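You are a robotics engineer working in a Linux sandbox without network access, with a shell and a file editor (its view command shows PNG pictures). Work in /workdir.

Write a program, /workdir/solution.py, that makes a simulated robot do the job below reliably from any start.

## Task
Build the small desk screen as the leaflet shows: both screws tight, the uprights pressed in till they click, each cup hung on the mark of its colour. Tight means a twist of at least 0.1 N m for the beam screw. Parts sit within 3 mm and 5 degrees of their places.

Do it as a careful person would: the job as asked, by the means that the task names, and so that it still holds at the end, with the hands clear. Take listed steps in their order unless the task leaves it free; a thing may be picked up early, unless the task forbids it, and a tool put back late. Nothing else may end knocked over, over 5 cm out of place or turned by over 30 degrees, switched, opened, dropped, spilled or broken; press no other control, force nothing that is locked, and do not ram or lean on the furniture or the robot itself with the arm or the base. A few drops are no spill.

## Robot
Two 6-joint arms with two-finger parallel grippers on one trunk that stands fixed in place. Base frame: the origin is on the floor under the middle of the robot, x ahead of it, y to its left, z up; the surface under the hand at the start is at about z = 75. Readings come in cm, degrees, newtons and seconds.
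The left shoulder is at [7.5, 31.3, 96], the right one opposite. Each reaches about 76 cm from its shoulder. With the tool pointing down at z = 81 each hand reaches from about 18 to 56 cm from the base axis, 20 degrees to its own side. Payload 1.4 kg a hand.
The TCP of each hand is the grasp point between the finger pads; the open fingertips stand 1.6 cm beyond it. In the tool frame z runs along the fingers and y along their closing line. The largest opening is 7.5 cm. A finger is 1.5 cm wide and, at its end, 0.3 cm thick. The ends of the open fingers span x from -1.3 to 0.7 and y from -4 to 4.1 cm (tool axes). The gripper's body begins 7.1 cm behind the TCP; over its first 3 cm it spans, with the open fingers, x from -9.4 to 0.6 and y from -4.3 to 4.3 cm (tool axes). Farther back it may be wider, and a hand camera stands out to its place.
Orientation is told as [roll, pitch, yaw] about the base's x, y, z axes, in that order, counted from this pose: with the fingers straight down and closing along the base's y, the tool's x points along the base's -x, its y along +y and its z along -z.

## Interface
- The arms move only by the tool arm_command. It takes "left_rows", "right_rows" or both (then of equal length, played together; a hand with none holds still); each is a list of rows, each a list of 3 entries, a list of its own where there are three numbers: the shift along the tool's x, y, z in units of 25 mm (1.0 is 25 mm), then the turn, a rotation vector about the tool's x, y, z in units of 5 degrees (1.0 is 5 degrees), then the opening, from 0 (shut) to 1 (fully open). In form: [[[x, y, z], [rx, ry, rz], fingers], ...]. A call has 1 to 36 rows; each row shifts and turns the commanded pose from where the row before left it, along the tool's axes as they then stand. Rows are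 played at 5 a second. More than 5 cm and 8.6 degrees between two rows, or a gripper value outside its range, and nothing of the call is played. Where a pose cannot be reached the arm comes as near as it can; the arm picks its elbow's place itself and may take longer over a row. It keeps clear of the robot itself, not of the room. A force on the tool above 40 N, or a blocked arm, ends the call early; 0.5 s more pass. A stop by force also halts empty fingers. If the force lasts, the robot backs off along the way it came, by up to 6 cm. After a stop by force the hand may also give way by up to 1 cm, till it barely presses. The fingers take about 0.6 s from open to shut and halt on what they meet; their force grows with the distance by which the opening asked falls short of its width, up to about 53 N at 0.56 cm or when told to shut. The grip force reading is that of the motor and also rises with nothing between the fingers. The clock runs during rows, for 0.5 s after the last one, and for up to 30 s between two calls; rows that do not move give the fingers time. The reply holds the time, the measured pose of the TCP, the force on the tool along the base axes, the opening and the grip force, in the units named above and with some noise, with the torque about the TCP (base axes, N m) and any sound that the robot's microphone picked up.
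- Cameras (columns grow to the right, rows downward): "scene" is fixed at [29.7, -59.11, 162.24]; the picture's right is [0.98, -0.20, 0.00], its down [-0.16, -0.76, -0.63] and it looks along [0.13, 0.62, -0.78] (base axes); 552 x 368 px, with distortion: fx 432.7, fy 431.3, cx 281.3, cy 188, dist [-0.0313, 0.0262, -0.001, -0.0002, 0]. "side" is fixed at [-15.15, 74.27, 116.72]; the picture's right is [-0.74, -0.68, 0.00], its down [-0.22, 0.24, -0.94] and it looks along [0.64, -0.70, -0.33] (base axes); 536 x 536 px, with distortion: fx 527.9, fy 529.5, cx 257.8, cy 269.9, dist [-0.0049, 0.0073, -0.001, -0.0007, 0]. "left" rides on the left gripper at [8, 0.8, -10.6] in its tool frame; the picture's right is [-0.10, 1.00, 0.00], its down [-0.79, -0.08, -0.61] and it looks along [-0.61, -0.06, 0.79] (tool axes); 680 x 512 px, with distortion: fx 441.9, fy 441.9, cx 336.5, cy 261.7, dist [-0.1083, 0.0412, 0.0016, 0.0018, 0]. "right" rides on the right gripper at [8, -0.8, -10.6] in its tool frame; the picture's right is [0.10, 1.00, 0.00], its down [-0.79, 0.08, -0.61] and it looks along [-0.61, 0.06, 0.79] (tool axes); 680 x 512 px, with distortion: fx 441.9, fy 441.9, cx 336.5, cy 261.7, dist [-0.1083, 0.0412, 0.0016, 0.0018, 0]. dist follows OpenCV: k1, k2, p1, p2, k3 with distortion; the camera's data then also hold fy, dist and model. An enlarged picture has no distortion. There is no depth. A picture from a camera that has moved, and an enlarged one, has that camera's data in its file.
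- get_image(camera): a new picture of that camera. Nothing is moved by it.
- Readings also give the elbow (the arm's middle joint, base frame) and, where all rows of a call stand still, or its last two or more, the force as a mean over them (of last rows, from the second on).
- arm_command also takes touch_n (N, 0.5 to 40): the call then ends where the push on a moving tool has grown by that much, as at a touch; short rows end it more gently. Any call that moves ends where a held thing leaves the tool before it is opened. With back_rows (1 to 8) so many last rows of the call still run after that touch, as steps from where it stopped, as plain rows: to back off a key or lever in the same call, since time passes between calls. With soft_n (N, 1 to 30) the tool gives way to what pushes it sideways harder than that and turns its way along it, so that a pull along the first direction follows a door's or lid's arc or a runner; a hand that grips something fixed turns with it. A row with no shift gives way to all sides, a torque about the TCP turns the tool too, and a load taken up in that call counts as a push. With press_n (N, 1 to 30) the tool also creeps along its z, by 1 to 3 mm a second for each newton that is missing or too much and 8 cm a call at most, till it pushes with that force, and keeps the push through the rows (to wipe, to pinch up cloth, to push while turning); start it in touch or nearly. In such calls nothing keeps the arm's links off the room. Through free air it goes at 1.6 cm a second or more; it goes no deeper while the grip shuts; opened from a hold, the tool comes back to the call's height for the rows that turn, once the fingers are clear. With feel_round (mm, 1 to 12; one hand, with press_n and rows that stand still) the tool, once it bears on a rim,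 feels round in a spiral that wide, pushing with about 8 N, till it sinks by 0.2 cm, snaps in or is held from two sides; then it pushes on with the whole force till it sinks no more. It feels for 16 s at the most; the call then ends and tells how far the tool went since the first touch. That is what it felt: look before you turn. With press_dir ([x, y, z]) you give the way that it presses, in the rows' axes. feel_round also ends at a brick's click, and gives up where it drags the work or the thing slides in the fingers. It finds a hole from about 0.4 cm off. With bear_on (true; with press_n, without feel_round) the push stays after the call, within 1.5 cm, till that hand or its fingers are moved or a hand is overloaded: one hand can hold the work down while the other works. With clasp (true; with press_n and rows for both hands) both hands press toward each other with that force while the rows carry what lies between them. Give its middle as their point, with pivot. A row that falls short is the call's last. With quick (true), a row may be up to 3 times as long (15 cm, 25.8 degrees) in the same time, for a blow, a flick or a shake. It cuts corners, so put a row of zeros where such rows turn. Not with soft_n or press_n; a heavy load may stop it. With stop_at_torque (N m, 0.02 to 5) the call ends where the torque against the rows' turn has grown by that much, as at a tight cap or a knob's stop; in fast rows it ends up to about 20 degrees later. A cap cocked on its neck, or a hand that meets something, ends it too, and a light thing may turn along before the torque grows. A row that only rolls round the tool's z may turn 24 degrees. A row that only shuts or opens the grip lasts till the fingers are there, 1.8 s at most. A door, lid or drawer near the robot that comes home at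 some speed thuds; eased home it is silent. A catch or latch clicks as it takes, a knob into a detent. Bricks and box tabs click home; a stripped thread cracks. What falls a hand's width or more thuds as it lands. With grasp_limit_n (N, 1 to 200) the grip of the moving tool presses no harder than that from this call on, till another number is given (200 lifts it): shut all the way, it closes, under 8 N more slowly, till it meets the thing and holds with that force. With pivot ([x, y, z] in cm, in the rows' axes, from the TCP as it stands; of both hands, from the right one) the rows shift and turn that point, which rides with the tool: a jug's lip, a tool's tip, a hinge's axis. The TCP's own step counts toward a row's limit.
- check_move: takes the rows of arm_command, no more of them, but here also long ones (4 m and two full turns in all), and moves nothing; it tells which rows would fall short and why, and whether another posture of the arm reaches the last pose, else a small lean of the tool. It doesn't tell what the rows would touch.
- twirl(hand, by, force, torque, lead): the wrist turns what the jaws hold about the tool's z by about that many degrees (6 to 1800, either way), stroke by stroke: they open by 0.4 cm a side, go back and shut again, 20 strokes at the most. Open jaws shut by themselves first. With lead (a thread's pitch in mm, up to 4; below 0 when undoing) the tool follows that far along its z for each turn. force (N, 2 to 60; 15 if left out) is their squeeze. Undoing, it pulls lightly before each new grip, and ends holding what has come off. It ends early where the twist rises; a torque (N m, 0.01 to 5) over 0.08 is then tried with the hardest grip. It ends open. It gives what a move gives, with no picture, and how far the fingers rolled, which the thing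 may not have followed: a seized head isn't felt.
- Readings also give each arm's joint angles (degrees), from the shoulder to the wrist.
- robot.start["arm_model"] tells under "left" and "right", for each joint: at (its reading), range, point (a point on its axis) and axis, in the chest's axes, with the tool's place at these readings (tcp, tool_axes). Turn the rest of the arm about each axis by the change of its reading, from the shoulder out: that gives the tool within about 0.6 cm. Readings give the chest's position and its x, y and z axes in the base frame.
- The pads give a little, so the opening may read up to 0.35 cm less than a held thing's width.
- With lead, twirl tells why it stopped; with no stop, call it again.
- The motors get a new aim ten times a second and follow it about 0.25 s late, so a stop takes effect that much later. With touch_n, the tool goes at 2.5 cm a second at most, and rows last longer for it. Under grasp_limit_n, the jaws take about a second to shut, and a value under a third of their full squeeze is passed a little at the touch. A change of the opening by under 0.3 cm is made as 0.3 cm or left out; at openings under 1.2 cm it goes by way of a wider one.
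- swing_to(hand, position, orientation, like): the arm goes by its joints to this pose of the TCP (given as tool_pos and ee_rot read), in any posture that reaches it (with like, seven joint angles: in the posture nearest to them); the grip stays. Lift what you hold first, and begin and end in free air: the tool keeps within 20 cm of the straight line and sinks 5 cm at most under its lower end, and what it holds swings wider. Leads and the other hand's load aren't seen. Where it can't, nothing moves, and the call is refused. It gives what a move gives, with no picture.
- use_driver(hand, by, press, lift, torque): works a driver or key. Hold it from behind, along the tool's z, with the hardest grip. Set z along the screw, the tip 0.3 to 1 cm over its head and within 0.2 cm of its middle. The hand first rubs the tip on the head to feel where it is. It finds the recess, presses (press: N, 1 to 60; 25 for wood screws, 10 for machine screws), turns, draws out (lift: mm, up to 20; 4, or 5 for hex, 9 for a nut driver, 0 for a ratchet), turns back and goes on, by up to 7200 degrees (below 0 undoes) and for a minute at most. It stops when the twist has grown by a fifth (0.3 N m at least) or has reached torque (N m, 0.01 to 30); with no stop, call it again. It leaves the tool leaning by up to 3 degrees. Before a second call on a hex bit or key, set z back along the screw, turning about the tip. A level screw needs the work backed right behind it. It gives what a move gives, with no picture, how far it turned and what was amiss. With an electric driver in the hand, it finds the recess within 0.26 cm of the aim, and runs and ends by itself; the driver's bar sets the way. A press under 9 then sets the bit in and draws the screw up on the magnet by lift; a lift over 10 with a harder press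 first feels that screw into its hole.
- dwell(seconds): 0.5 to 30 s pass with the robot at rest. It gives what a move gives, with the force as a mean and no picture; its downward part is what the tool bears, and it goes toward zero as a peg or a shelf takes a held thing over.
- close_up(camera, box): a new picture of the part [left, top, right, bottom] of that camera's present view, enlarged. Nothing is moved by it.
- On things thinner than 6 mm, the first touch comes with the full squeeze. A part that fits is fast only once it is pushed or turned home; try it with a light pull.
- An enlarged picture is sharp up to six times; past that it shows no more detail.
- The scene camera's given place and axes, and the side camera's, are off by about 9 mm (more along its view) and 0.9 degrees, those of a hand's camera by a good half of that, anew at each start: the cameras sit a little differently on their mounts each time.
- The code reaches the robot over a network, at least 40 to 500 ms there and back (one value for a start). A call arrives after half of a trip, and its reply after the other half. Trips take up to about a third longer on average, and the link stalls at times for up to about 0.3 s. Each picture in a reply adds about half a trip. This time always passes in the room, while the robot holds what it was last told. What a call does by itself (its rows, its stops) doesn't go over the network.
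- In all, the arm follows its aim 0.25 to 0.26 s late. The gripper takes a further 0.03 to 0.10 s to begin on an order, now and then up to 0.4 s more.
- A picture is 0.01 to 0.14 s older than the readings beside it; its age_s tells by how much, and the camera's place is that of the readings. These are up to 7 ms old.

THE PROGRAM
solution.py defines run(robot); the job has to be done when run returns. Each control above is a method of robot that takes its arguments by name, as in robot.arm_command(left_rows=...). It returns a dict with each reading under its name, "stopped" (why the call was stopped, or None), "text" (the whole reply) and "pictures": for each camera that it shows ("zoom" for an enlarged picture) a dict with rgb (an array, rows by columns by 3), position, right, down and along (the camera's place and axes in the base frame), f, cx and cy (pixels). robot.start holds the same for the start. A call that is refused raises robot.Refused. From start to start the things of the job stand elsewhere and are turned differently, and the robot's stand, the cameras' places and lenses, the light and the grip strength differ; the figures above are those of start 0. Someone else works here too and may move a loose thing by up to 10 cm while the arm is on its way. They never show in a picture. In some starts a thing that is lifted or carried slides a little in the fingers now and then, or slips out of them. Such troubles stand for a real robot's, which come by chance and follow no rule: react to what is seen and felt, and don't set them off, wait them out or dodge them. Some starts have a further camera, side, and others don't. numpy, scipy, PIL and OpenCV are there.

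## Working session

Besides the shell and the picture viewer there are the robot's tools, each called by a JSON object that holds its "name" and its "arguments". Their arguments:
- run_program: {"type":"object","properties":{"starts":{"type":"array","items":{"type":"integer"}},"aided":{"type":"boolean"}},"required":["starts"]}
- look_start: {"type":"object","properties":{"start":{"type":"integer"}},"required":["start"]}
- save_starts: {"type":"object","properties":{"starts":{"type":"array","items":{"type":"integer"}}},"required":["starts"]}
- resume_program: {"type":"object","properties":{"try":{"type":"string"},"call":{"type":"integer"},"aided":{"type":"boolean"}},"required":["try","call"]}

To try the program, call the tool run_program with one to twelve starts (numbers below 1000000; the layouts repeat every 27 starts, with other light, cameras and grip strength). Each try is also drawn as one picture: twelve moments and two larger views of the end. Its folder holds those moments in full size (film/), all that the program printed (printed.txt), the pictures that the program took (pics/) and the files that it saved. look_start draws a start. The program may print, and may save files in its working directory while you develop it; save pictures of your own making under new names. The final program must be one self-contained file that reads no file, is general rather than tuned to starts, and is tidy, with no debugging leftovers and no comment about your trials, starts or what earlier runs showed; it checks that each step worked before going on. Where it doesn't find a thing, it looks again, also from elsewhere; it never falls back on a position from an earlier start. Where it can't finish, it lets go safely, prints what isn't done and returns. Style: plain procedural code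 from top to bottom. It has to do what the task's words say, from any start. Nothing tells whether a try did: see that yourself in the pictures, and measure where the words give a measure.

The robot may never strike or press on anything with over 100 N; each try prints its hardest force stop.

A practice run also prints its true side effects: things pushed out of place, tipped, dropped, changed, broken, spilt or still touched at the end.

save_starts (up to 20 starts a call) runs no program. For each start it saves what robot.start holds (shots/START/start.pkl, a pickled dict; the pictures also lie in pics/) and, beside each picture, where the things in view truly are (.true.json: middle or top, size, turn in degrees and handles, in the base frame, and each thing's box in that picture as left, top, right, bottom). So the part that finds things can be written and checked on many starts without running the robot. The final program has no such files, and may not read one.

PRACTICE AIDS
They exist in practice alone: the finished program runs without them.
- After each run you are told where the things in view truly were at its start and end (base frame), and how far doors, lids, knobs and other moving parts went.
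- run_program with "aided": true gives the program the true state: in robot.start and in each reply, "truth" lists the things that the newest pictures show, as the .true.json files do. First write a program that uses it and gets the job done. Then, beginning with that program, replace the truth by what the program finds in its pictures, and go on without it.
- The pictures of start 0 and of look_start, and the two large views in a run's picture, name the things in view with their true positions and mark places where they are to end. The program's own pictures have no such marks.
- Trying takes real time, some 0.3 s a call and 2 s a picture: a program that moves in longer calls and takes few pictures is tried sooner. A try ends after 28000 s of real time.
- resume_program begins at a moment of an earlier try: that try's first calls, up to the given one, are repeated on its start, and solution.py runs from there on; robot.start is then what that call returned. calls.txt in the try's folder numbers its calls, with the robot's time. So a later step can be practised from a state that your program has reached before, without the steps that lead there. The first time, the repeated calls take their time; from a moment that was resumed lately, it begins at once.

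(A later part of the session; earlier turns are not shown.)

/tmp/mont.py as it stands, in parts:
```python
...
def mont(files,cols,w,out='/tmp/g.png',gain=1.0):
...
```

```bash
cd /workdir; sed -n 1580,2055p solution.py
```

```text
# ---------------------------------------------------------------- choosing how to hold a part

WORKABLE, COMFORTABLE, HOPELESS = 1.0, 4.0, -15.0
ROUGH, FINE_BEND = (4, 0), 60
PARKING = np.array([[20.5, -50], [66, 64]])
MEETING = np.array([[26, -25, 84], [56, 25, 112]])


def grasp_pose(point, heading, lean):
    """The tool at a point of a part, closing across the heading and leaning so that the fingers point along it."""
    return shift(*point) @ spin(Z, heading) @ spin(Y, -lean) @ pose(DOWN)


def tip_depth(lean):
    """How far the lowest corner of the fingers lies below the TCP."""
    return 1.65 * np.cos(np.radians(lean)) + 0.72 * abs(np.sin(np.radians(lean)))


def has_fallen(name):
    return tilt_of(where(name)) > 20


def body_of(name):
    """Two opposite corners of the plain block by which a part can be pinched."""
    if name in CUPS:
        half, length, top = CUPS[name]
        return (-half, -length, 0), (half, length - HOOK, top - 0.4)
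    return ((-1.39, -1.05, 0), (1.39, 1.05, 14)) if name in UPRIGHTS else SHAPES[name]["solids"][0][:2]


def rescue_grasps(name):
    """Ways to pinch a fallen part from above, across each of its level sides that fits between the fingers."""
    turns = [spin(X, 90), spin(X, -90), spin(X, 180), spin(Y, 90), spin(Y, -90)]
    level = max(turns, key=lambda T: T[2, :3] @ where(name)[2, :3])
    corners, ways = apply(level, body_of(name)), []
    size = np.ptp(corners, axis=0)
    for heading, lean, along in product(range(0, 360, 90), range(-50, 51, 10), (-1, -0.5, 0, 0.5, 1)):
        length, width, _ = abs(turn(Z, heading) @ size)
        height = max(tip_depth(lean) + 0.25, size[2] / 2 + 0.3) - size[2] / 2
        point = corners.mean(0) + turn(Z, heading) @ (along * min(length / 4, 7), 0, height)
        if width < 6:
            ways.append((inverse(level) @ grasp_pose(point, heading, lean), round(width, 2), 2 + abs(lean) / 30 + abs(along)))
    return ways


def grasps_of(name):
    """Ways to hold a part, each as the tool's pose on it, the width between the fingers and how much it is disliked."""
    kind, ways = kind_of(name), rescue_grasps(name) if has_fallen(name) else []
    if kind == "foot":
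        for heading, lean in product(range(0, 360, 10), range(0, 51, 5)):
            ways.append((grasp_pose((STUD, 0, tip_depth(lean) + 1.3), heading, lean) @ shift(0.3), 1.2, lean / 20))
    if kind == "spacer":
        for heading, lean, back in product(range(0, 360, 10), range(0, 56, 5), (0, 0.6)):
            point = turn(Z, heading) @ (-back - 0.8 * np.sin(np.radians(lean)), 0, tip_depth(lean) + 0.4 + lean / 60)
            ways.append((grasp_pose(point, heading, lean), 5.2, lean / 12 + 4 * back))
    if kind == "screw":
        for heading, lean in product(range(0, 360, 10), (0, 8, 16)):
            point = turn(Z, heading) @ (-1.5 * np.sin(np.radians(lean)), 0, 1.65 * np.cos(np.radians(lean)) - 0.1)
            ways.append((grasp_pose(point, heading, lean), 1.1, lean / 3))
    if kind == "upright":
        for heading, lean, height in product((0, 180), range(-20, 61, 10), (7, 8.5, 10, 12)):
            ways.append((grasp_pose((0, 0, height), heading, lean), 2.05, abs(lean) / 20 + height / 5))
    if kind in ("beam", "rail", "slat"):
        width, spare, far = {"beam": (4.0, 0.35, 2), "rail": (2.2, 0.25, 6), "slat": (1.2, 1.4, 6)}[kind]
        for heading, lean, along in product((0, 180), range(-30, 41, 5), range(-far, far + 1, 2)):
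            ways.append((grasp_pose((along, 0, tip_depth(lean) + spare), heading, lean), width, abs(lean) / 15 + 3 * abs(along) / far))
    if kind == "cup":
        half, length, top = CUPS[name]
        for heading, lean, depth in product((0, 180), range(-50, 51, 10), (0.3, 1.3)):
            ways.append((grasp_pose((0, -HOOK / 2, top - 0.4 - depth), heading + 90, lean), 2 * half, abs(lean) / 20))
            ways.append((grasp_pose((0, 0.14 - length, top - 0.4 - depth), heading, lean), 0.28, 1 + abs(lean) / 20))
    return np.array([way[0] for way in ways]), np.array([way[1] for way in ways]), np.array([way[2] for way in ways])


def likenesses(name, step=10):
    """The turns of a part that leave it looking the same; a round one is turned by steps."""
    return np.array([spin(Z, angle) for angle in range(0, 360, SHAPES[name]["period"] or step)])


def opening_for(width):
    return min(OPEN, width + 1.4 + width / 12)


def joint_ease(hand, tools, needs):
    """The joint readings at each of many tool poses, and how good the room of the joints is there and higher up.

    The needs are that rise and the bend of the elbow; a straighter arm follows small orders badly.
    """
    rise, bend = needs
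    (reads, room), (raised, raised_room) = reading_for(hand, tools), reading_for(hand, shift(z=rise) @ tools)
    room = np.minimum(room, raised_room + 2)
    most = np.clip(8 - (bend - np.minimum(reads, raised)[..., 2]) / 3, 1.5, 8)
    return reads, np.minimum(room / 2 - 4 * np.maximum(5 - room, 0), most)


def tool_ease(hand, tools, widths, groups, needs):
    """How easy each of many tool poses is, for the joints and for the distance from things."""
    reads, ease = joint_ease(hand, tools, needs)
    widths = np.broadcast_to(widths, ease.shape)
    for width in np.unique(widths[ease > -8]):
        these = (ease > -8) & (widths == width)
        ease[these] += 20 * np.minimum(clearance(hand, reads[these], opening_for(width), groups, others=[]) - 0.05, 0)
    return ease


def appeal(ease, dislike):
    return ease - dislike - np.maximum(COMFORTABLE - ease, 0) - 30 * (ease < WORKABLE)


def choose_grasp(hand, name, goals, needs, skip=()):
    """The best way for a hand to take a part that is to end at one of the goals."""
    tools, widths, dislike = grasps_of(name)
    for missed in ARM[hand]["missed"]:
        apart = inverse(missed) @ where(name) @ tools
        dislike = dislike + 4 * ((np.linalg.norm(apart[:, :3, 3], axis=1) < 3) & (np.trace(apart, 0, 1, 2) > 3.9))
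    first = tool_ease(hand, where(name) @ tools, widths, surroundings(hand, skip), ROUGH)
    good = np.argsort(-appeal(first, dislike))[:max(12, 600 // len(goals))]
    second = tool_ease(hand, goals[:, None] @ tools[good], widths[good], surroundings(hand, [name, *skip]), needs)
    appeals = appeal(np.minimum(first[good], second), dislike[good])
    goal, way = np.unravel_index(np.argmax(appeals + 0.2 * (first[good] + second)), appeals.shape)
    return {"hand": hand, "tool": tools[good[way]], "width": widths[good[way]], "goal": goals[goal], "appeal": appeals[goal, way]}


def best_grasp(name, goals, needs):
    return max((choose_grasp(hand, name, goals, needs) for hand in HANDS), key=lambda grasp: grasp["appeal"])


def free_places(name, ways, groups, swept=None, count=40000):
    """Places on the table where a part may be put down, clear of things and of the swept spheres, and how much each is disliked."""
    cells = np.stack(np.meshgrid(*(np.arange(low, high) for low, high in PARKING.T), TABLE + np.array([1, 5]), indexing="ij"), -1)
    space = np.min([thing_distance(cells, *group) for group in groups], 0)
    if swept:
        space = np.minimum(space, sphere_distance(cells, swept[0][::3], swept[1][::3]) - 1)
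    space = np.pad(space.min(2), 1)
    here, points = where(name), outer_points(name)
    places = np.c_[RANDOM.uniform(*PARKING, (count, 2)), RANDOM.normal(size=count) * RANDOM.choice([15, 120], count)]
    poses = flat_poses(places + [0, 0, yaw_of(here)]) @ np.array(ways)[RANDOM.integers(len(ways), size=count)]
    points = points[RANDOM.permutation(len(points))[:60]] @ poses[:, :2, :3].swapaxes(1, 2) + poses[:, None, :2, 3]
    index = np.clip(points - PARKING[0] + 1.5, 0, np.array(space.shape) - 1).astype(int)
    nearest = space[index[..., 0], index[..., 1]].min(1)
    cost = np.hypot(*(places[:, :2] - here[:2, 3]).T) / 30 + np.maximum(5 - nearest, 0) + np.maximum(23 - points[..., 0].min(1), 0) / 2
    free = np.flatnonzero(nearest > 2)
    return poses[free], cost[free]


def handy_grasps(hand, name, place, groups, needs, turns):
    """Some good grasps of a part at this place, the more varied if it has fallen, and the same for each of its turns.

    They are given as tool poses, widths, dislikes and ease.
    """
    tools, widths, dislike = grasps_of(name)
    ease = tool_ease(hand, place @ tools, widths, groups, needs)
    good, count = np.flatnonzero(ease > WORKABLE), 40 if has_fallen(name) else 10
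    good = good[np.argsort(RANDOM.normal(size=len(good)) * count / 20 - appeal(ease, dislike)[good])[:count]]
    return np.reshape(turns[:, None] @ tools[good], (-1, 4, 4)), *(np.tile(column[good], len(turns)) for column in (widths, dislike, ease))


def leg_appeal(poses, ways, groups=None):
    """For each of these poses of a part, the appeal of the best of the grasps of each hand, among these things if given."""
    appeals = [np.full(len(poses), -35.0)]
    for hand, (tools, widths, dislike, ease) in ways.items():
        if len(tools):
            tools = poses[:, None] @ tools
            too_flat = tools[..., 2, 2] > -0.55
            here = tool_ease(hand, tools, widths, groups, ROUGH) if groups else joint_ease(hand, tools, ROUGH)[1] - 30 * too_flat
            appeals.append(appeal(np.minimum(here, ease), dislike).max(1))
    return np.max(appeals, 0)


def choose_stopover(name, ways, seat, needs, swept=None, ahead=()):
    """A place on the table to which a part can be brought now, and from which it can later go to its seat, and its appeal.

    By that time the groups of solids ahead stand on the table, too.
    """
    now, later = surroundings(None, [name]), surroundings(None, [name]) + list(ahead)
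    poses, cost = (column[:2500] for column in free_places(name, ways, surroundings(None, [name, "table"]) + list(ahead), swept))
    if not len(poses):
        return None, -99
    turns = likenesses(name, 90)
    fetching = {hand: handy_grasps(hand, name, where(name), surroundings(hand), ROUGH, turns) for hand in HANDS}
    seating = {hand: handy_grasps(hand, name, seat, surroundings(hand, list(PLACE) if ahead else [name]), needs, turns) for hand in HANDS}
    best = np.argsort(cost + RANDOM.uniform(0, 5, len(cost)) - leg_appeal(poses, fetching) - leg_appeal(poses, seating))[:100]
    first, second = leg_appeal(poses[best], fetching, now), leg_appeal(poses[best], seating, later)
    choice = np.argmax(first + second - cost[best])
    return poses[best[choice]], min(first[choice], second[choice])


def fitting_pairs(first, second):
    """The pairs of grasps, one from each of two lists, that leave room for both hands."""
    hands = [[[column[:HAND_SPHERES] for column in body_spheres([tool] * 7, opening_for(width))] for tool, width in zip(*ways[:2])]
             for ways in (first, second)]
    points, radii = (np.array(column) for column in zip(*hands[1]))
    return np.argwhere([(sphere_distance(points, *spheres) - radii).min(1) > 1.2 for spheres in hands[0]])


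def meeting_clearance(name, meeting, grasps):
    """How near the arms come to things and to each other while both have their fingers round a part at this pose."""
    nearest, bodies = [], []
    for hand, tool, width in ((grasp["hand"], grasp["tool"], opening_for(grasp["width"])) for grasp in grasps):
        read, load = reading_for(hand, meeting @ tool)[0], apply(inverse(tool), outer_points(name))
        nearest.append(clearance(hand, read[None], width, surroundings(hand, [name]), load, [])[0] - 2.5)
        bodies.append(body_spheres(arm_frames(hand, read), width))
    return min(*nearest, (sphere_distance(bodies[0][0], *bodies[1]) - bodies[0][1]).min() - 1)


def choose_meeting(giver, name, seat, needs, count=60000):
    """How a hand can lift a fallen part and pass it to the other, which takes it as the seat demands.

    Gives the two grasps, the first with the part's pose in the air as its goal, or None.
    """
    taker, turns = OTHER[giver], likenesses(name, 90)
    giving = handy_grasps(giver, name, where(name), surroundings(giver), ROUGH, turns[:1])
    taking = handy_grasps(taker, name, seat, surroundings(taker, [name]) + [(seat, SHAPES[name]["solids"])], needs, turns)
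    pairs = fitting_pairs(giving, taking) if len(giving[0]) and len(taking[0]) else []
    if not len(pairs):
        return None
    reads = np.c_[SIDE[giver] * RANDOM.uniform(-70, 0, count), RANDOM.uniform(LOWEST + 12, HIGHEST - 12, (count, 6))[:, 1:]]
    tools = link_frames(giver, reads)[6]
    tools = tools[((tools[:, :3, 3] > MEETING[0]) & (tools[:, :3, 3] < MEETING[1])).all(1)].repeat(5, 0)
    first, second = pairs[RANDOM.integers(len(pairs), size=len(tools))].T
    poses = tools @ np.linalg.inv(giving[0][first])
    ease = [joint_ease(giver, tools, ROUGH)[1], joint_ease(taker, poses @ taking[0][second], ROUGH)[1], giving[3][first], taking[3][second]]
    appeals = appeal(np.min(ease, 0), (giving[2][first] + taking[2][second]) / 2)
    best = np.argsort(poses[:, 2, 3] / 10 + RANDOM.normal(size=len(poses)) - appeals)[:2000]
    load = outer_points(name)[::3] @ poses[best, :3, :3].swapaxes(1, 2) + poses[best, None, :3, 3]
    clear = np.min([thing_distance(load, *group).min(1) for group in surroundings(None, [name])], 0) > 3
    for k in best[clear & (appeals[best] > HOPELESS)][:250]:
        goal = seat @ inverse(turns[second[k] * len(turns) // len(taking[0])])
        grasps = [{"hand": giver, "tool": giving[0][first[k]], "width": giving[1][first[k]], "goal": poses[k], "appeal": appeals[k]},
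                  {"hand": taker, "tool": taking[0][second[k]], "width": taking[1][second[k]], "goal": goal}]
        if meeting_clearance(name, poses[k], grasps) > 0.1:
            return grasps
    return None


def way_out(hand, tool, width, groups):
    """A pose some way up and back from this one that is clear of things, with a clear line and a view between the two."""
    ends = [shift(z=up) @ tool @ shift(z=-back) for up, back in product((0, 2, 4, 6, 8, 11), repeat=2) if 3 < up + back < 15]
    ways = [straight_way(hand, tool, end, 8) for end in ends]
    clear = clearance(hand, np.vstack([reads for reads, _ in ways]), width, groups).reshape(len(ends), 8)
    room = np.array([room.min() for _, room in ways])
    length = np.array([pose_distance(tool, end) for end in ends])
    merit = 8 * np.minimum(clear.min(1), 0.3) + 1.5 * np.minimum(clear[:, -1], 2.2) + np.minimum(room, 6) / 2 + np.minimum(room - 1, 0) * 3
    sight = np.array([apply(inverse(end @ ARM[hand]["mount"]), tool[:3, 3]) for end in ends])
    framed = (abs(sight[:, :2]) < sight[:, 2:] * [0.6, 0.45]).all(1)
    return ends[np.argmax(merit + 2.5 * framed - length / 10)]


# ---------------------------------------------------------------- taking and setting down

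GENTLE = {"slat": 30, "cup": 25}
PINCH_ROOM = np.array([0.2, 0.12, 0.12, 2, 2, 2])


def neighbours(name):
    """The things on the table nearest to this one, which steady the camera's pose in a picture of it."""
    others = [other for other in riders_of(None) if other != name]
    return sorted(others, key=lambda other: np.linalg.norm((where(name) - where(other))[:3, 3]))[:3]


def go_home(robot, hand):
    home = HOME + [35 * SIDE[hand], 0, 0, 0, 0, 0]
    return joint_distance(ARM[hand]["read"], home) < 3 or travel(robot, hand, home)


def tool_for(name, place):
    """The pose of the tool at which the part that it holds is at this place in the room."""
    return place @ inverse(PLACE[name])


def small_spot(name):
    return [(where(name)[:3, 3], 2.5)] if name in SCREWS else []


def is_there(robot, hand, name):
    """Look whether a thing is still where it was, and learn its place more exactly."""
    view = take_view(robot, hand)
    views = [view] + take_close_views(robot, hand, view, small_spot(name))
    for other in neighbours(name):
        follow(hand, views, other, 0.65, other == CARRIER[name])
    loosen(name, [0.05, 0.05, 0.02, 2 if name in SLATS else 0.2, 0.1, 0.3])
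    share = follow(hand, views, name, 0.63 if name in CUPS else 0.55, True)
    return share > 0


def draw_back(robot, hand):
    glide(robot, hand, way_out(hand, where(hand), ARM[hand]["width"], surroundings(hand)), 0.6)


def inspect(robot, name):
    """Look at a thing from up to two good viewpoints; tells whether it is there."""
    points = apply(where(name), 1.15 * outer_points(name))
    for across in (None, RANDOM.normal(size=3)):
        hand = nearer_hand(points.mean(0))
        goal = viewpoint(hand, points[RANDOM.integers(len(points), size=24)], (20, 55), 50, across=across, skip=[name])
        if goal is not None and travel(robot, hand, goal) and is_there(robot, hand, name):
            return True
    return False


def relocate(robot, name):
    """Make sure where a thing is that was not seen in its place; tells whether it is known again."""
    if CARRIER[name] in HANDS:
        return still_held(robot, CARRIER[name], name)
    for thing in (CARRIER[name], name):
        if thing and not inspect(robot, thing):
            return find_again(robot, thing)
    return True


def call_the_roll(robot, names):
    """Make sure that these things are still in their places, and search for those that aren't."""
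    BORNE_OUT.clear()
    for name in names:
        if name in PLACE and BORNE_OUT.get(name, 0) < 0.65:
            relocate(robot, name)


def things_near(name, place, distance):
    """The other things on the table that would be nearer than this to a part at this place."""
    points = apply(place, outer_points(name))
    return [other for other in riders_of(None)
            if other != name and thing_distance(points, where(other), SHAPES[other]["solids"]).min() < distance]


def reach_for(robot, name, grasp):
    """Bring the open fingers round a thing; tells whether that went as planned."""
    hand, tool, opening = grasp["hand"], grasp["tool"], opening_for(grasp["width"])
    if CARRIER[name] != OTHER[hand]:
        go_home(robot, OTHER[hand])
    before = where(name)
    above = gap(before @ tool, way_out(hand, before @ tool, opening, surroundings(hand)))
    ARM[hand]["grip"] = opening
    if not travel_to(robot, hand, before @ tool @ nudge(above)):
        return False
    for part in (1, 0.3):
        if part < 1 or np.linalg.norm(gap(where(hand), where(name) @ tool @ nudge(above))[:3]) > 1.5:
            glide(robot, hand, where(name) @ tool @ nudge(above * part))
        if not is_there(robot, hand, name):
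            glide(robot, hand, where(name) @ tool @ nudge(above))
            relocate(robot, name)
            return False
    glide(robot, hand, shift(z=0.15) @ where(name) @ tool, 0.5)
    settle(robot, hand, where(name) @ tool, np.eye(4), PINCH_ROOM * (0.4 if name in SCREWS else 1))
    return True


def let_go(robot, hand, name, carrier):
    """Open the fingers and draw the hand away."""
    relax(robot, hand)
    if CARRIER[name] == hand:
        attach(name, carrier)
    set_grip(robot, hand, opening_for(ARM[hand]["held"]), grasp_limit_n=200)
    draw_back(robot, hand)


def grip(robot, name, grasp):
    """Shut the fingers on a thing; tells whether they stopped at its width."""
    hand = grasp["hand"]
    set_grip(robot, hand, 0, grasp_limit_n=GENTLE.get(kind_of(name), 200))
    play(robot, hand, [ARM[hand]["aim"]] * 3)
    ARM[hand].update(held=grasp["width"], dropped=False)
    return abs(ARM[hand]["width"] - grasp["width"] + 0.15) < 0.5


def still_held(robot, hand, name):
    """Check that a part is in the hand yet, and search for it if it has slipped out."""
    if not ARM[hand]["dropped"] and ARM[hand]["width"] > ARM[hand]["held"] - 0.7:
        return True
    take_aim(robot, hand)
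    find_again(robot, name)
    return False


def take(robot, name, grasp, lift=4):
    """Pick a part up, or take it from the other hand; tells whether it is in the hand."""
    hand, giver = grasp["hand"], CARRIER[name]
    ARM[hand]["missed"].append(where(name) @ grasp["tool"])
    if not reach_for(robot, name, grasp):
        return False
    if not grip(robot, name, grasp):
        let_go(robot, hand, name, None)
        relocate(robot, name)
        return False
    ARM[hand]["missed"].pop()
    attach(name, hand)
    loosen(name, [0.12, 0.12, 0.08, 3 if name in SLATS else 1.5, 1.5, 1.5])
    if name in SLATS:
        suppose(name, hand, inverse(grasp["tool"]), [9, 0.1, 9, 0.7, 90, 0.5])
    if giver in HANDS:
        let_go(robot, giver, name, hand)
        go_home(robot, giver)
    else:
        glide(robot, hand, shift(z=1.5) @ where(hand), 0.4)
        glide(robot, hand, shift(z=lift - 1.5) @ where(hand), 0.6)
    if not still_held(robot, hand, name):
        return False
    look(robot, hand, [name], small_spot(name))
    return True


def carry(robot, hand, name, place):
    """Carry the part in the hand through free air to this place; tells whether it got there."""
    for _ in range(3):
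        arrived = travel_to(robot, hand, tool_for(name, place))
        if not still_held(robot, hand, name):
            return False
        loosen_grip(name, 0.12, 1)
        if arrived:
            return True
    return False


def set_down(robot, hand, name, place):
    """Carry a part to a place on the table and leave it there."""
    if not carry(robot, hand, name, shift(z=3) @ place):
        return False
    look(robot, hand, [name])
    glide(robot, hand, tool_for(name, shift(z=-0.3) @ place), 0.4)
    let_go(robot, hand, name, None)
    loosen(name, [0.3, 0.3, 0.3, 2, 2, 2])
    suppose(name, None, place, np.where(np.tile(abs(place[2, :3]) > 0.9, 2), [0.01] * 3 + [90] * 3, [9] * 3 + [0.02] * 3))
    return is_there(robot, hand, name) or relocate(robot, name)


def put_aside(robot, hand):
    """Put down whatever the hand still holds, at the nearest free place that it reaches, and the right way up if it rests so."""
    name = held_by(hand)
    if not name:
        return
    standing = [shift(z=TABLE - SHAPES[name]["edges"][:, 2].min())]
    for ways in (lying_ways(name), standing)[::1 if name in SCREWS + UPRIGHTS else -1]:
        poses, cost = (column[:1500] for column in free_places(name, ways, surroundings(None, [name, "table"])))
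        ease = tool_ease(hand, poses @ inverse(PLACE[name]), ARM[hand]["held"], surroundings(hand), ROUGH)
        for choice in np.argsort(cost - 2 * np.minimum(ease, 6))[:3]:
            if ease[choice] > 0:
                set_down(robot, hand, name, poses[choice])
            if not held_by(hand):
                return


def pass_over(robot, name, place, needs):
    """Lift a fallen part with one hand and take it from there with the other; gives that hand's grasp if it worked."""
    plans = [plan for plan in (choose_meeting(hand, name, place, needs) for hand in HANDS) if plan]
    if not plans:
        return None
    giving, taking = max(plans, key=lambda plan: plan[0]["appeal"])
    if take(robot, name, giving) and carry(robot, giving["hand"], name, giving["goal"]):
        look(robot, giving["hand"], [name])
        for _ in range(2):
            if CARRIER.get(name) == giving["hand"] and take(robot, name, taking):
                return taking
    put_aside(robot, giving["hand"])
    return None


def pick_up(robot, name, place, needs, lift=4):
    """Take a part in a way that suits the place that it is to go to; gives the grasp if it worked."""
    grasp = best_grasp(name, place @ likenesses(name), needs)
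    if grasp["appeal"] < HOPELESS:
        return pass_over(robot, name, place, needs) if has_fallen(name) else None
    return grasp if take(robot, name, grasp, lift) else None


def move_part(robot, name, place):
    """Bring a part to another place on the table, unless something has been moved there; tells whether it is there."""
    call_the_roll(robot, things_near(name, place, 10))
    if things_near(name, place, 0.8):
        return False
    grasp = pick_up(robot, name, place, ROUGH)
    moved = bool(grasp) and set_down(robot, grasp["hand"], name, grasp["goal"])
    for hand in HANDS:
        put_aside(robot, hand)
    return moved
```

```bash
cd /workdir/runs/055_start95/pics; ls | grep png | awk -F_ '$1>=1270 && $1<=1440' | sort -n | tr '\n' ' '; cat /workdir/dev/mg; cat /workdir/dev/x7.py; cat /workdir/dev/x1.py; cat /workdir/dev/devrun.py | head -150
```

```text
1272_right.png 1273_zoom.png 1274_left.png 1275_zoom.png 1278_right.png 1279_zoom.png 1280_left.png 1281_zoom.png 1282_zoom.png 1284_right.png 1285_zoom.png 1286_left.png 1287_zoom.png 1288_zoom.png 1292_right.png 1293_zoom.png 1294_left.png 1295_zoom.png 1296_zoom.png 1301_right.png 1302_zoom.png 1303_left.png 1304_zoom.png 1305_zoom.png 1310_right.png 1311_zoom.png 1312_left.png 1313_zoom.png 1314_zoom.png 1321_right.png 1322_zoom.png 1323_left.png 1324_zoom.png 1325_zoom.png 1336_left.png 1337_zoom.png 1338_zoom.png 1341_left.png 1344_left.png 1346_left.png 1354_left.png 1359_left.png 1364_left.png 1370_right.png 1372_right.png 1380_right.png 1386_right.png 1387_zoom.png 1388_left.png 1389_zoom.png 1390_zoom.png 1397_right.png 1398_zoom.png 1399_left.png 1400_zoom.png 1401_zoom.png 1404_right.png 1405_zoom.png 1406_left.png 1407_zoom.png 1408_zoom.png 1413_right.png 1414_zoom.png 1415_left.png 1416_zoom.png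 1417_zoom.png 1420_right.png 1421_zoom.png 1422_left.png 1423_zoom.png 1424_zoom.png 1430_right.png 1431_zoom.png 1432_left.png 1433_zoom.png 1434_zoom.png #!/usr/bin/env python3
# mg RUN cols w n1 n2 ... : montage of overlays (or raw with r prefix)
import sys,glob; sys.path.insert(0,'/workdir/dev'); import mont
d='/workdir/runs/'+sys.argv[1]+'/'
mont.mont([glob.glob(d+f'ov_{int(n):04d}_*')[0] for n in sys.argv[4:]],int(sys.argv[2]),int(sys.argv[3]))
def body(robot):
    begin_belief(robot.start); begin_driving(robot); LAID_OUT.remove('rail'); ok=survey(robot)
    trace('RESULT',ok,against_truth())
    believe('rail',None,flat_pose(31,-10,-90)@shift(z=0),np.zeros(6)); trace(where('rail'))
    PLACE['rail'][2,3]=80
    find_again(robot,'rail')
    clear_the_way(robot); robot.get_image(camera='scene'); trace('RESULT',against_truth())
def run(robot): harness(robot,body)
def body(robot):
    job(robot); final_truth(robot)
def run(robot): harness(robot,body)
from build import *
import pickle,time as _time,os,copy,traceback
DEV={'n':0,'t':0,'truth':{},'views':[],'pic':None,'draw':True,'log':[]}
KIND={'screen foot':('foot',2.4),'round spacer':('spacer',1.5),'short beam':('beam',1.2),'felt slat':('slat',2.2),'top rail':('rail',0.7),'grooved upright':('upright',6.75),'beam screw':('screw',-0.8),'fittings block':('block',1.1),'pen cup':('pen',4.4),'clip cup':('clip',2.7),'note cup':('note',3.4)}
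class Proxy:
    def __init__(s,r): s.r=r; s.start=r.start; s.Refused=r.Refused
    def __getattr__(s,n):
        def f(**k):
            DEV['n']+=1
            if DEV['t']>DEV.get('cap',6000): raise TimeoutError('cap')
            r=getattr(s.r,n)(**k); DEV['t']=r.get('time',DEV['t'])
            if r.get('truth'): DEV['truth']=r['truth']
            if r.get('pictures'): DEV['pic']=(DEV['n'],{kk:v for kk,v in list(r['pictures'].values())[0].items() if kk!='rgb'})
            extra=[l for l in r['text'].split('\n') if not l.startswith(('stops so far','time','left_','right_','chest','left joints','right joints','truth'))]
            if extra and n not in('get_image','close_up'): trace('REPLY',DEV['n'],n,' | '.join(extra)[:600])
            DEV['reply']=r
            DEV['log'].append((DEV['n'],n,{a:b for a,b in k.items() if 'rows' not in a},{a:b for a,b in r.items() if a not in('pictures','text','truth')},{h:ARM[h].get('aim') for h in ARM}))
            return r
        return f
def keep_view(hand): DEV['views'].append((hand,{h:(ARM[h]['read'].copy(),ARM[h]['width']) for h in HANDS},DEV['pic']))
def overlay(hand,view):
    im=view['smooth']; im=(255*(np.clip(im/np.percentile(im,99.5),0,1))**0.7).astype(np.uint8)[...,::-1].copy()
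    Ci=inverse(camera_pose(hand))
    for name in PLACE:
        T=Ci@where(name); e=visible_edges(view,SHAPES[name],T,[],spacing=7)
        if len(e['local'])==0: continue
        e=visible_edges(view,SHAPES[name],T,solids_in_view(hand,[name]),spacing=7)
        if len(e['local'])==0: continue
        at,n,_,_=edge_pixels(view,e,T); off,there,_=find_edges(view,at,n,2)
        for p,ok in zip(at,there&(abs(off)<1.3)): cv2.circle(im,(int(p[0]*8),int(p[1]*8)),7,(0,255,0) if ok else (0,0,255),-1,cv2.LINE_AA,3)
    return im
def show(hand,views):
    trace('  SHOW',DEV['n']-len(views)+1,hand,len(views),'t',DEV['t'])
    if DEV['draw']:
        for i,v in enumerate(views): cv2.imwrite(f"ov_{DEV['n']-len(views)+1+i:04d}_{hand}.jpg",overlay(hand,v))
def against_truth(things=None):
    things=things or DEV['truth']; things=things.get('things',things) if isinstance(things,dict) else things
    out=[]
    for name in PLACE:
        T=where(name); best=None
        for t in things:
            if t['name'] in KIND and KIND[t['name']][0] in name.split():
                d=apply(T,(0,0,KIND[t['name']][1]))-t['centre']
                if best is None or np.linalg.norm(d)<np.linalg.norm(best[0]): best=(d,wrap(yaw_of(T)-t['yaw'],SHAPES[name]['period'] or 1e-3),t['tilt'])
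        if best: out.append((name,)+best)
    return out
STATE=['ARM','PLACE','CARRIER','FIXTURES','NOTES']
def checkpoint(tag):
    trace('CHECKPOINT',tag,'call',DEV['n'],'t',DEV['t'],'cpu',_time.process_time())
    pickle.dump(({k:globals()[k] for k in STATE if k in globals()},COVER,DEV['n']),open(f'cp_{tag}.pkl','wb'))
def restore(path):
    st,cov,DEV['n']=pickle.load(open(path,'rb')); COVER[:]=cov
    for k,v in st.items():
        if k in STATE: globals()[k].clear(); globals()[k].update(v)
    for h in ARM: ARM[h].setdefault('lost',False); ARM[h].setdefault('dropped',False); ARM[h].setdefault('held',0); ARM[h].setdefault('refused',[]); ARM[h].setdefault('missed',[])
def harness(robot,body):
    TRACE.append(open('trace.txt','w')); robot=Proxy(robot); cv2.setNumThreads(1)
    try: body(robot)
    except Exception: trace(traceback.format_exc()); print(traceback.format_exc()[-700:])
    finally:
        pickle.dump((DEV['views'],DEV['log']),open('log.pkl','wb')); trace('END calls',DEV['n'],'t',DEV['t'],'cpu',_time.process_time())
def truth_list():
    t=DEV['truth']; return t.get('things',t) if isinstance(t,dict) else t
def final_truth(robot):
    things={}
    for cam in ('scene','left','right'):
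        robot.get_image(camera=cam)
        for t in truth_list(): things[(t['name'],tuple(t['centre']))]=t
    foot=[t for t in things.values() if t['name']=='screen foot']
    if foot:
        F=flat_pose(*foot[0]['centre'][:2],foot[0]['yaw'])
        trace('FINAL',[(t['name'].split()[0],apply(inverse(F),t['centre']),t['tilt']) for t in things.values() if t['name'] in KIND and t['centre'][2]>77.25 and t is not foot[0]])
def screws_truth():
    return [(x['centre'][2],x['yaw']) for x in truth_list() if x['name']=='beam screw' and x['centre'][2]>79]
```

```bash
cd /workdir/runs/055_start95/pics; ls | grep png | sort -n | tail -3; cat 1386_right.json | head -c 600; echo; cd /workdir/dev; python3 - <<'EOF'
import mont
d='/workdir/runs/055_start95/pics/'
mont.mont([d+f for f in ['1386_right.png','1387_zoom.png','1388_left.png','1389_zoom.png','1390_zoom.png','1430_right.png','1431_zoom.png','1432_left.png','1433_zoom.png','1434_zoom.png','1380_right.png','1372_right.png']],4,400)
EOF
```

```text
1937_zoom.png
1941_right.png
1946_right.png
{"position": [28.79, -5.52, 107.88], "right": [-0.7089, 0.7037, -0.0471], "down": [0.2837, 0.3459, 0.8943], "along": [0.6456, 0.6207, -0.4449], "f": 441.9, "cx": 336.5, "cy": 261.7, "fy": 441.9, "dist": [-0.1083, 0.0412, 0.0016, 0.0018, 0], "model": "radial", "age_s": 0.032}
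```

View /tmp/g.png

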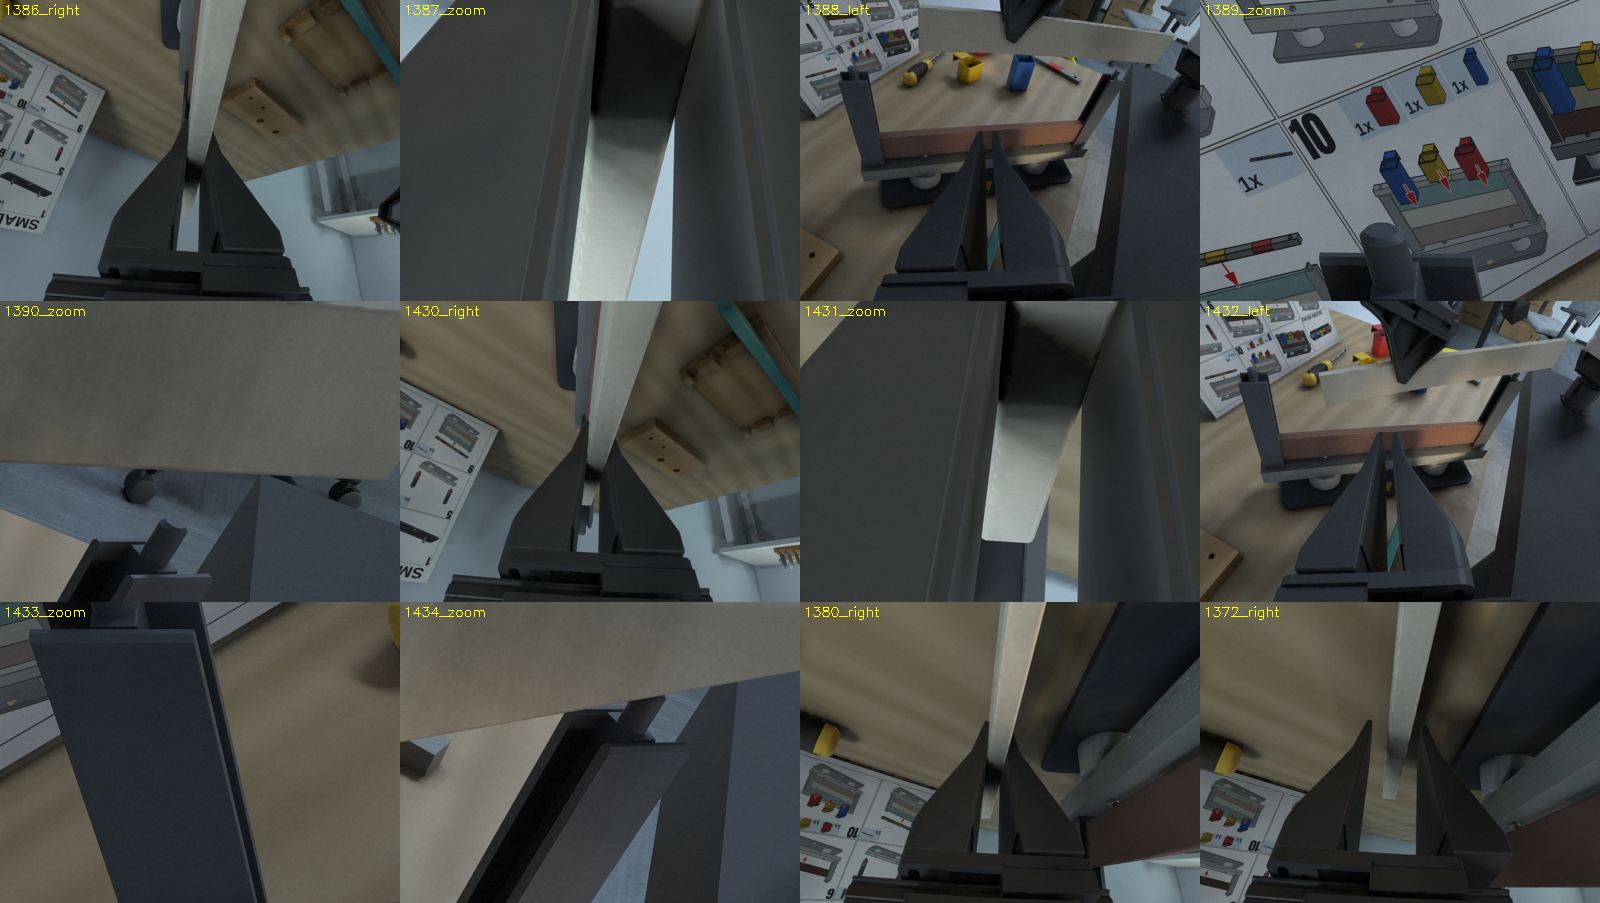

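```bash
cd /workdir/dev; python3 - <<'EOF'
import mont
d='/workdir/runs/055_start95/pics/'
mont.mont([d+f for f in ['1336_left.png','1341_left.png','1344_left.png','1346_left.png','1354_left.png','1359_left.png','1364_left.png','1370_right.png','1372_right.png']],3,530)
EOF
cd /workdir; sed -n 831,1078p solution.py
```

```text
# ---------------------------------------------------------------- finding and following things in pictures
# A colour is told against the table's: log red over green, log blue over green, log brightness,
# then how far its hue and its brightness may stray. Sunlight makes it both brighter and warmer.

COLOURS = {"grey": (-0.16, 0.20, 0.12, 0.07, 0.35), "white": (-0.15, 0.23, 0.58, 0.07, 0.3), "dark": (-0.17, 0.27, -0.55, 0.08, 0.6),
           "teal": (-0.69, 0.24, 0, 0.2, 0.7), "brown": (0.13, 0.08, -0.13, 0.06, 0.5), "beige": (-0.09, 0.11, 0.44, 0.06, 0.3),
           "wood": (0.11, -0.11, 0.14, 0.07, 0.4), "blue": (-0.72, 0.77, 0.1, 0.3, 1), "yellow": (0.08, -1.1, 0.2, 0.5, 1),
           "red": (0.9, 0.14, 0.2, 0.35, 1), "slate": (-0.17, 0.25, -0.35, 0.09, 0.9)}
SUNLIGHT = np.array([0.22, -0.27, 1.0])
TABLE_TOP = np.array([[17, -55], [82, 68]])
FURNITURE = {"table": box((19, -90, 60), (100, 90, TABLE)), "shelf": box((-40, -70, 60), (16, 70, 90.5)),
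             "trunk": box((-40, -15, 60), (9, 15, 150)), "leaflet": box((67, -40, TABLE), (95, 11, 108)),
             "screwdriver": box((60, -44, TABLE), (70, -12, 78.3))}
GLIMPSES, BORNE_OUT = {}, {}
FIT_FLOOR = np.diag(np.repeat([0.008, 0.03], 3) ** 2)
END_ON_DOUBT = np.diag(np.square([0.5, 0.02, 0.4, 1, 1.5, 0.1]))


def solids_in_view(hand, skip=()):
    """Everything that may hide something, in the axes of this hand's camera."""
    solids = [solid for other in HANDS for solid in body_solids(arm_frames(other), ARM[other]["width"], other != hand)]
    for name in PLACE:
        if name not in skip:
            T = where(name)
            solids += [(T,) + solid for solid in SHAPES[name]["solids"]]
    to_camera = inverse(camera_pose(hand))
    return [(to_camera @ solid[0],) + solid[1:] for solid in solids]


def rays_through(view, pixels):
    lens = np.array([[view["f"][0], 0, view["centre"][0]], [0, view["f"][1], view["centre"][1]], [0, 0, 1]])
    flat = cv2.undistortPoints(np.asarray(pixels, float)[:, None, :], lens, view["dist"])[:, 0]
    return np.c_[flat, np.ones(len(flat))]


def points_at_height(camera, rays, height):
    rays = rays @ camera[:3, :3].T
    return camera[:3, 3] + rays * ((height - camera[2, 3]) / np.minimum(rays[:, 2], -0.05))[:, None]


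def on_table(points):
    return ((points[..., :2] > TABLE_TOP[0]) & (points[..., :2] < TABLE_TOP[1])).all(-1)


def bare_pixels(hand, view):
    """A mask, at a quarter of the size, of where no known thing stands before the table, and one of the table itself."""
    rows, columns = np.mgrid[2:view["size"][1]:4, 2:view["size"][0]:4]
    camera = camera_pose(hand)
    points = points_at_height(camera, rays_through(view, np.c_[columns.ravel(), rows.ravel()]), TABLE)
    furniture = [(inverse(camera),) + FURNITURE[key] for key in ("shelf", "leaflet")]
    bare = ~hidden(apply(inverse(camera), points), solids_in_view(hand) + furniture)
    return bare.reshape(rows.shape), (bare & on_table(points)).reshape(rows.shape)


def colour_matches(hand, view, leeway):
    """How well the picture has each colour, at a quarter of the size, with up to this much more or less sunlight than the table."""
    level = np.log(cv2.blur(view["smooth"], (3, 3))[2::4, 2::4] + 3)
    shades = np.dstack([level[..., 0] - level[..., 1], level[..., 2] - level[..., 1], level.max(2)])
    table, matches = bare_pixels(hand, view)[1], {}
    shades -= np.median(shades[table] if table.sum() > 200 else shades.reshape(-1, 3), axis=0)
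    for colour, (red, blue, bright, hue_room, bright_room) in COLOURS.items():
        room = np.array([hue_room, hue_room, bright_room])
        miss, sun = (shades - (red, blue, bright)) / room, SUNLIGHT / room
        miss -= np.clip(miss @ sun / (sun @ sun), -leeway, leeway)[..., None] * sun
        matches[colour] = 1 / (1 + ((miss ** 2).sum(-1) / 2) ** 2)
    return matches


def quarter_lookup(image, at):
    u, v = np.moveaxis(np.clip(at / 4, 0, np.array(image.shape[1::-1]) - 1).astype(int), -1, 0)
    return image[v, u]


def pose_scores(view, bare, matches, outline, rows, poses, width):
    """How well edges and colours bear out each of many poses, given in the camera's axes."""
    R, p = poses[:, :3, :3].transpose(0, 2, 1), poses[:, None, :3, 3]
    sight = unit(-p @ poses[:, :3, :3] - rows[:, :3])
    round_side = ~rows[:, 6:9].any(1)
    facing = round_side | (np.maximum((sight * rows[:, 6:9]).sum(-1), (sight * rows[:, 9:12]).sum(-1)) > 0.04)
    out = np.where(round_side[:, None], unit(np.cross(rows[:, 3:6], sight)), unit(rows[:, 6:9] + rows[:, 9:12]))
    points, tangent = (rows[:, :3] + rows[:, 12:13] * out) @ R + p, rows[:, 3:6] @ R
    at = project(view, points)
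    along = tangent[..., :2] * points[..., 2:] - points[..., :2] * tangent[..., 2:]
    near = 1 / (1 + (edge_misses(view, at, along[..., ::-1] * [-1, 1]) / width) ** 2)
    shown = ((at > 0) & (at < view["size"])).all(-1) & quarter_lookup(bare, at)
    weight = facing * abs(rows[:, 13])
    edge_score = (np.where(shown, near, 0.35) * weight).sum(1) / weight.sum(1)
    colour_score = 0
    for colour, spots, share in outline["patches"]:
        at = project(view, spots @ R + p)
        shown = ((at > 0) & (at < view["size"])).all(-1) & quarter_lookup(bare, at)
        colour_score += share * np.where(shown, quarter_lookup(matches[colour], at), 0.3).mean(1)
    return edge_score * colour_score / sum(share for _, _, share in outline["patches"])


def likely_places(hand, view, matches, bare, name, rest):
    """The best few places for a thing that lies as the pose rest says, but anywhere and turned any way."""
    outline, camera = SHAPES[name], camera_pose(hand)
    colour, spots, _ = outline["patches"][0]
    pixels = np.argwhere(matches[colour] * bare > 0.5)[:, ::-1] * 4 + 2
    if len(pixels) < 6:
        return []
    spots = apply(rest, spots[RANDOM.integers(len(spots), size=3000)])
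    hits = points_at_height(camera, rays_through(view, pixels[RANDOM.integers(len(pixels), size=3000)]), spots[:, 2])
    yaws = RANDOM.uniform(-180, 180, 3000)
    guesses = np.c_[(hits - (flat_poses(np.c_[0 * hits[:, :2], yaws])[:, :3, :3] @ spots[..., None])[..., 0])[:, :2], yaws]
    guesses = guesses[on_table(guesses)]
    if len(guesses) < 30:
        return []
    rows = outline["edges"][RANDOM.permutation(len(outline["edges"]))[:110]]
    length = np.ptp(apply(rest, rows[:, :3])[:, :2], axis=0).max()
    scores = pose_scores(view, bare, matches, outline, rows[:50], inverse(camera) @ flat_poses(guesses) @ rest, 10)
    guesses = guesses[np.argsort(-scores)[:24]]
    for stride, width in ((2, 8), (1.5, 6), (1, 5), (0.6, 4), (0.4, 3), (0.2, 3)):
        steps = RANDOM.normal(size=(24, 30, 3)) * RANDOM.uniform(0.1, 1, (24, 30, 3)) * stride * [max(1, length / 12), 1, 120 / length]
        steps[:, 0] = 0
        steps[..., :2] = steps[..., :2] @ flat_poses(guesses)[:, :2, :2].transpose(0, 2, 1)
        tries = guesses[:, None, :] + steps
        scores = pose_scores(view, bare, matches, outline, rows, inverse(camera) @ flat_poses(tries.reshape(-1, 3)) @ rest, width)
        scores = scores.reshape(24, 30)
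        guesses, scores = tries[np.arange(24), scores.argmax(1)], scores.max(1)
    best = []
    for k in np.argsort(-scores):
        distinct = all(np.hypot(*(guesses[k] - other)[:2]) > 1.5 or abs(wrap(guesses[k][2] - other[2], outline["period"] or 1)) > 20 for other in best)
        if scores[k] > max(0.2, 0.7 * scores.max()) and distinct:
            best.append(guesses[k])
    return [flat_poses(guess) @ rest for guess in best[:3]]


def camera_rates(hand, name):
    rates = error_rates(hand)
    rates[:, SLOT[hand, "mount"]] = carry_over(camera_pose(hand))
    return carry_over(inverse(where(name))) @ (error_rates(name) - rates)


def softened(fit, doubt):
    """A fit whose information allows for errors of this covariance, which its pictures don't show."""
    factor = np.linalg.inv(np.eye(6) + fit["matrix"] @ doubt)
    return {**fit, "matrix": factor @ fit["matrix"], "vector": factor @ fit["vector"]}


def fit_outline(views, outline, expected, rates, solids, widening=0, floor=FIT_FLOOR):
    """Fit an outline to the pictures near where the filter expects it, without changing the filter."""
    cover = rates @ COVER @ rates.T + floor + widening
    T = search_pose(views, outline, expected, cover, solids, RANDOM)
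    T, matrix, vector, share, count = refine_pose(views, outline, T, expected, cover, solids)
    move = gap(expected, T)
    return softened({"rates": rates, "matrix": matrix, "vector": vector + matrix @ move, "pose": T,
                     "share": share, "count": count, "surprise": move @ np.linalg.solve(cover, move)}, floor)


def is_end_on(hand, name):
    """A hand's camera sees the slat in that hand end on, and can't tell its height or its tilt."""
    return name in SLATS and CARRIER[name] == hand


def fit_thing(hand, views, name, widening=0):
    """Fit a thing, as one piece with the parts that ride on it."""
    riders, expected = riders_of(name), inverse(camera_pose(hand)) @ where(name)
    floor = FIT_FLOOR * (6 if riders else 1) + END_ON_DOUBT * is_end_on(hand, name)
    return fit_outline(views, group_shape(name, riders), expected, camera_rates(hand, name), solids_in_view(hand, [name, *riders]), widening, floor)


def colour_fit(hand, view, matches, name, T):
    """For a thing at T (in the camera's axes): how well its worst patch has its colour, and whether all are in plain sight."""
    solids, worst, plain = solids_in_view(hand, [name]), 1.0, True
    for colour, spots, _ in SHAPES[name]["patches"]:
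        points = apply(T, spots)
        shown = in_picture(view, points, 8) & ~hidden(points, solids)
        plain &= shown.mean() > 0.7 and unit(points.mean(0)) @ camera_pose(hand)[2, :3] < -0.5
        if shown.mean() > 0.3:
            worst = min(worst, quarter_lookup(matches[colour], project(view, points[shown])).mean())
    return worst, plain


def follow(hand, views, name, least=0.5, may_slip=False):
    """Correct the filter by what the pictures show of a thing; tells the share of its outline that was there.

    Where it may have slipped, in the fingers or on the table, a clearly better fit farther off is taken.
    """
    fit = fit_thing(hand, views, name)
    may_slip = may_slip and CARRIER[name] in (None, *HANDS) and not is_end_on(hand, name)
    if may_slip and fit["count"] >= 12 and (fit["share"] < 0.75 or fit["surprise"] > 25):
        slip = grip_slip(name, 0.6, 5) if CARRIER[name] else flat_slip(name, 0.8, 4)
        wide = max((fit_thing(hand, views, name, size * slip) for size in (0.1, 1)), key=lambda trial: trial["share"])
        if wide["count"] >= 20 and wide["share"] > max(0.67, 0.12 + fit["share"] * (fit["surprise"] < 40)):
            COVER[SLOT[name], SLOT[name]] += slip
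            loosen_arms(0.12)
            fit = wide
    good = fit["count"] >= 12 and fit["share"] >= least and fit["surprise"] < 40
    if good:
        learn(fit["rates"], fit["matrix"], fit["vector"])
    if fit["count"] > 40:
        BORNE_OUT[name] = fit["share"] * (fit["surprise"] < 40)
    return fit["share"] if good else 0.0


def follow_fingers(hand, view):
    """The fingers in a hand's own picture tell how its camera sits on the mount."""
    expected, rates = inverse(ARM[hand]["mount"]), np.zeros((6, len(COVER)))
    rates[:, SLOT[hand, "mount"]] = -carry_over(ARM[hand]["mount"])
    fit = fit_outline([view], finger_outline(hand, ARM[hand]["width"]), expected, rates, [])
    if fit["share"] > 0.5:
        fit = softened(fit, 25 * FIT_FLOOR)
        learn(rates, fit["matrix"], fit["vector"])


def believe_lying(name, place, may_lean):
    """Believe in a thing at about this place; one that has fallen may lean on another."""
    believe(name, None, place, np.zeros(6))
    loosen_flat(name, 2.5, 5)
    if may_lean:
        size = np.ptp(SHAPES[name]["edges"][:, :3], axis=0)
        loosen(name, [0.3, 0.3, 0.5, min(12, 80 / size[1:].max()), min(12, 80 / size[::2].max()), 1])


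def discover(hand, view, matches, name, rests):
    """Search a picture for a thing whose place is not known, and believe in it if outline and colours fit.

    A thing that fits but is not all in plain sight is only noted among the glimpses.
    """
    bare, best = bare_pixels(hand, view)[0], (0.55, None, None, False)
    places = [place for rest in rests for place in likely_places(hand, view, matches, bare, name, rest)]
    if name in CUPS and places:
        places += [places[0] @ shift(y=-HOOK / 2) @ spin(Z, angle) @ shift(y=HOOK / 2) for angle in (90, 180, 270)]
    for twin in [where(other) for other in PLACE if kind_of(other) == kind_of(name)]:
        places = [place for place in places if np.linalg.norm((place - twin)[:3, 3]) > 2.5]
    for place in places:
        believe_lying(name, place, len(rests) > 1)
        rates, sight = camera_rates(hand, name), unit((inverse(place) @ camera_pose(hand))[:3, 3])
        across = np.zeros((6, 6))
        across[:3, :3] = (np.eye(3) - np.outer(sight, sight)) / 0.7 ** 2
        cover = rates @ COVER @ rates.T + FIT_FLOOR
        fit = fit_thing(hand, [view], name, np.linalg.inv(np.linalg.inv(cover) + across) - cover)
        colour, plain = colour_fit(hand, view, matches, name, fit["pose"])
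        merit = fit["share"] * min(1, 0.5 + colour) * (fit["surprise"] < 25) * (fit["count"] >= 10)
        sure = plain and fit["count"] > 20 and merit > 0.7 + 3 / fit["count"]
        best = max(best, (merit - 0.06 * (tilt_of(place) > 45), place, fit, sure), key=lambda entry: entry[0])
        forget(name)
    merit, place, fit, sure = best
    if sure:
        believe_lying(name, place, len(rests) > 1)
        learn(fit["rates"], fit["matrix"], fit["vector"])
        BORNE_OUT.pop(name, None)
    elif fit:
        GLIMPSES.setdefault(name, []).append((merit * fit["count"] ** 0.3, place))
```

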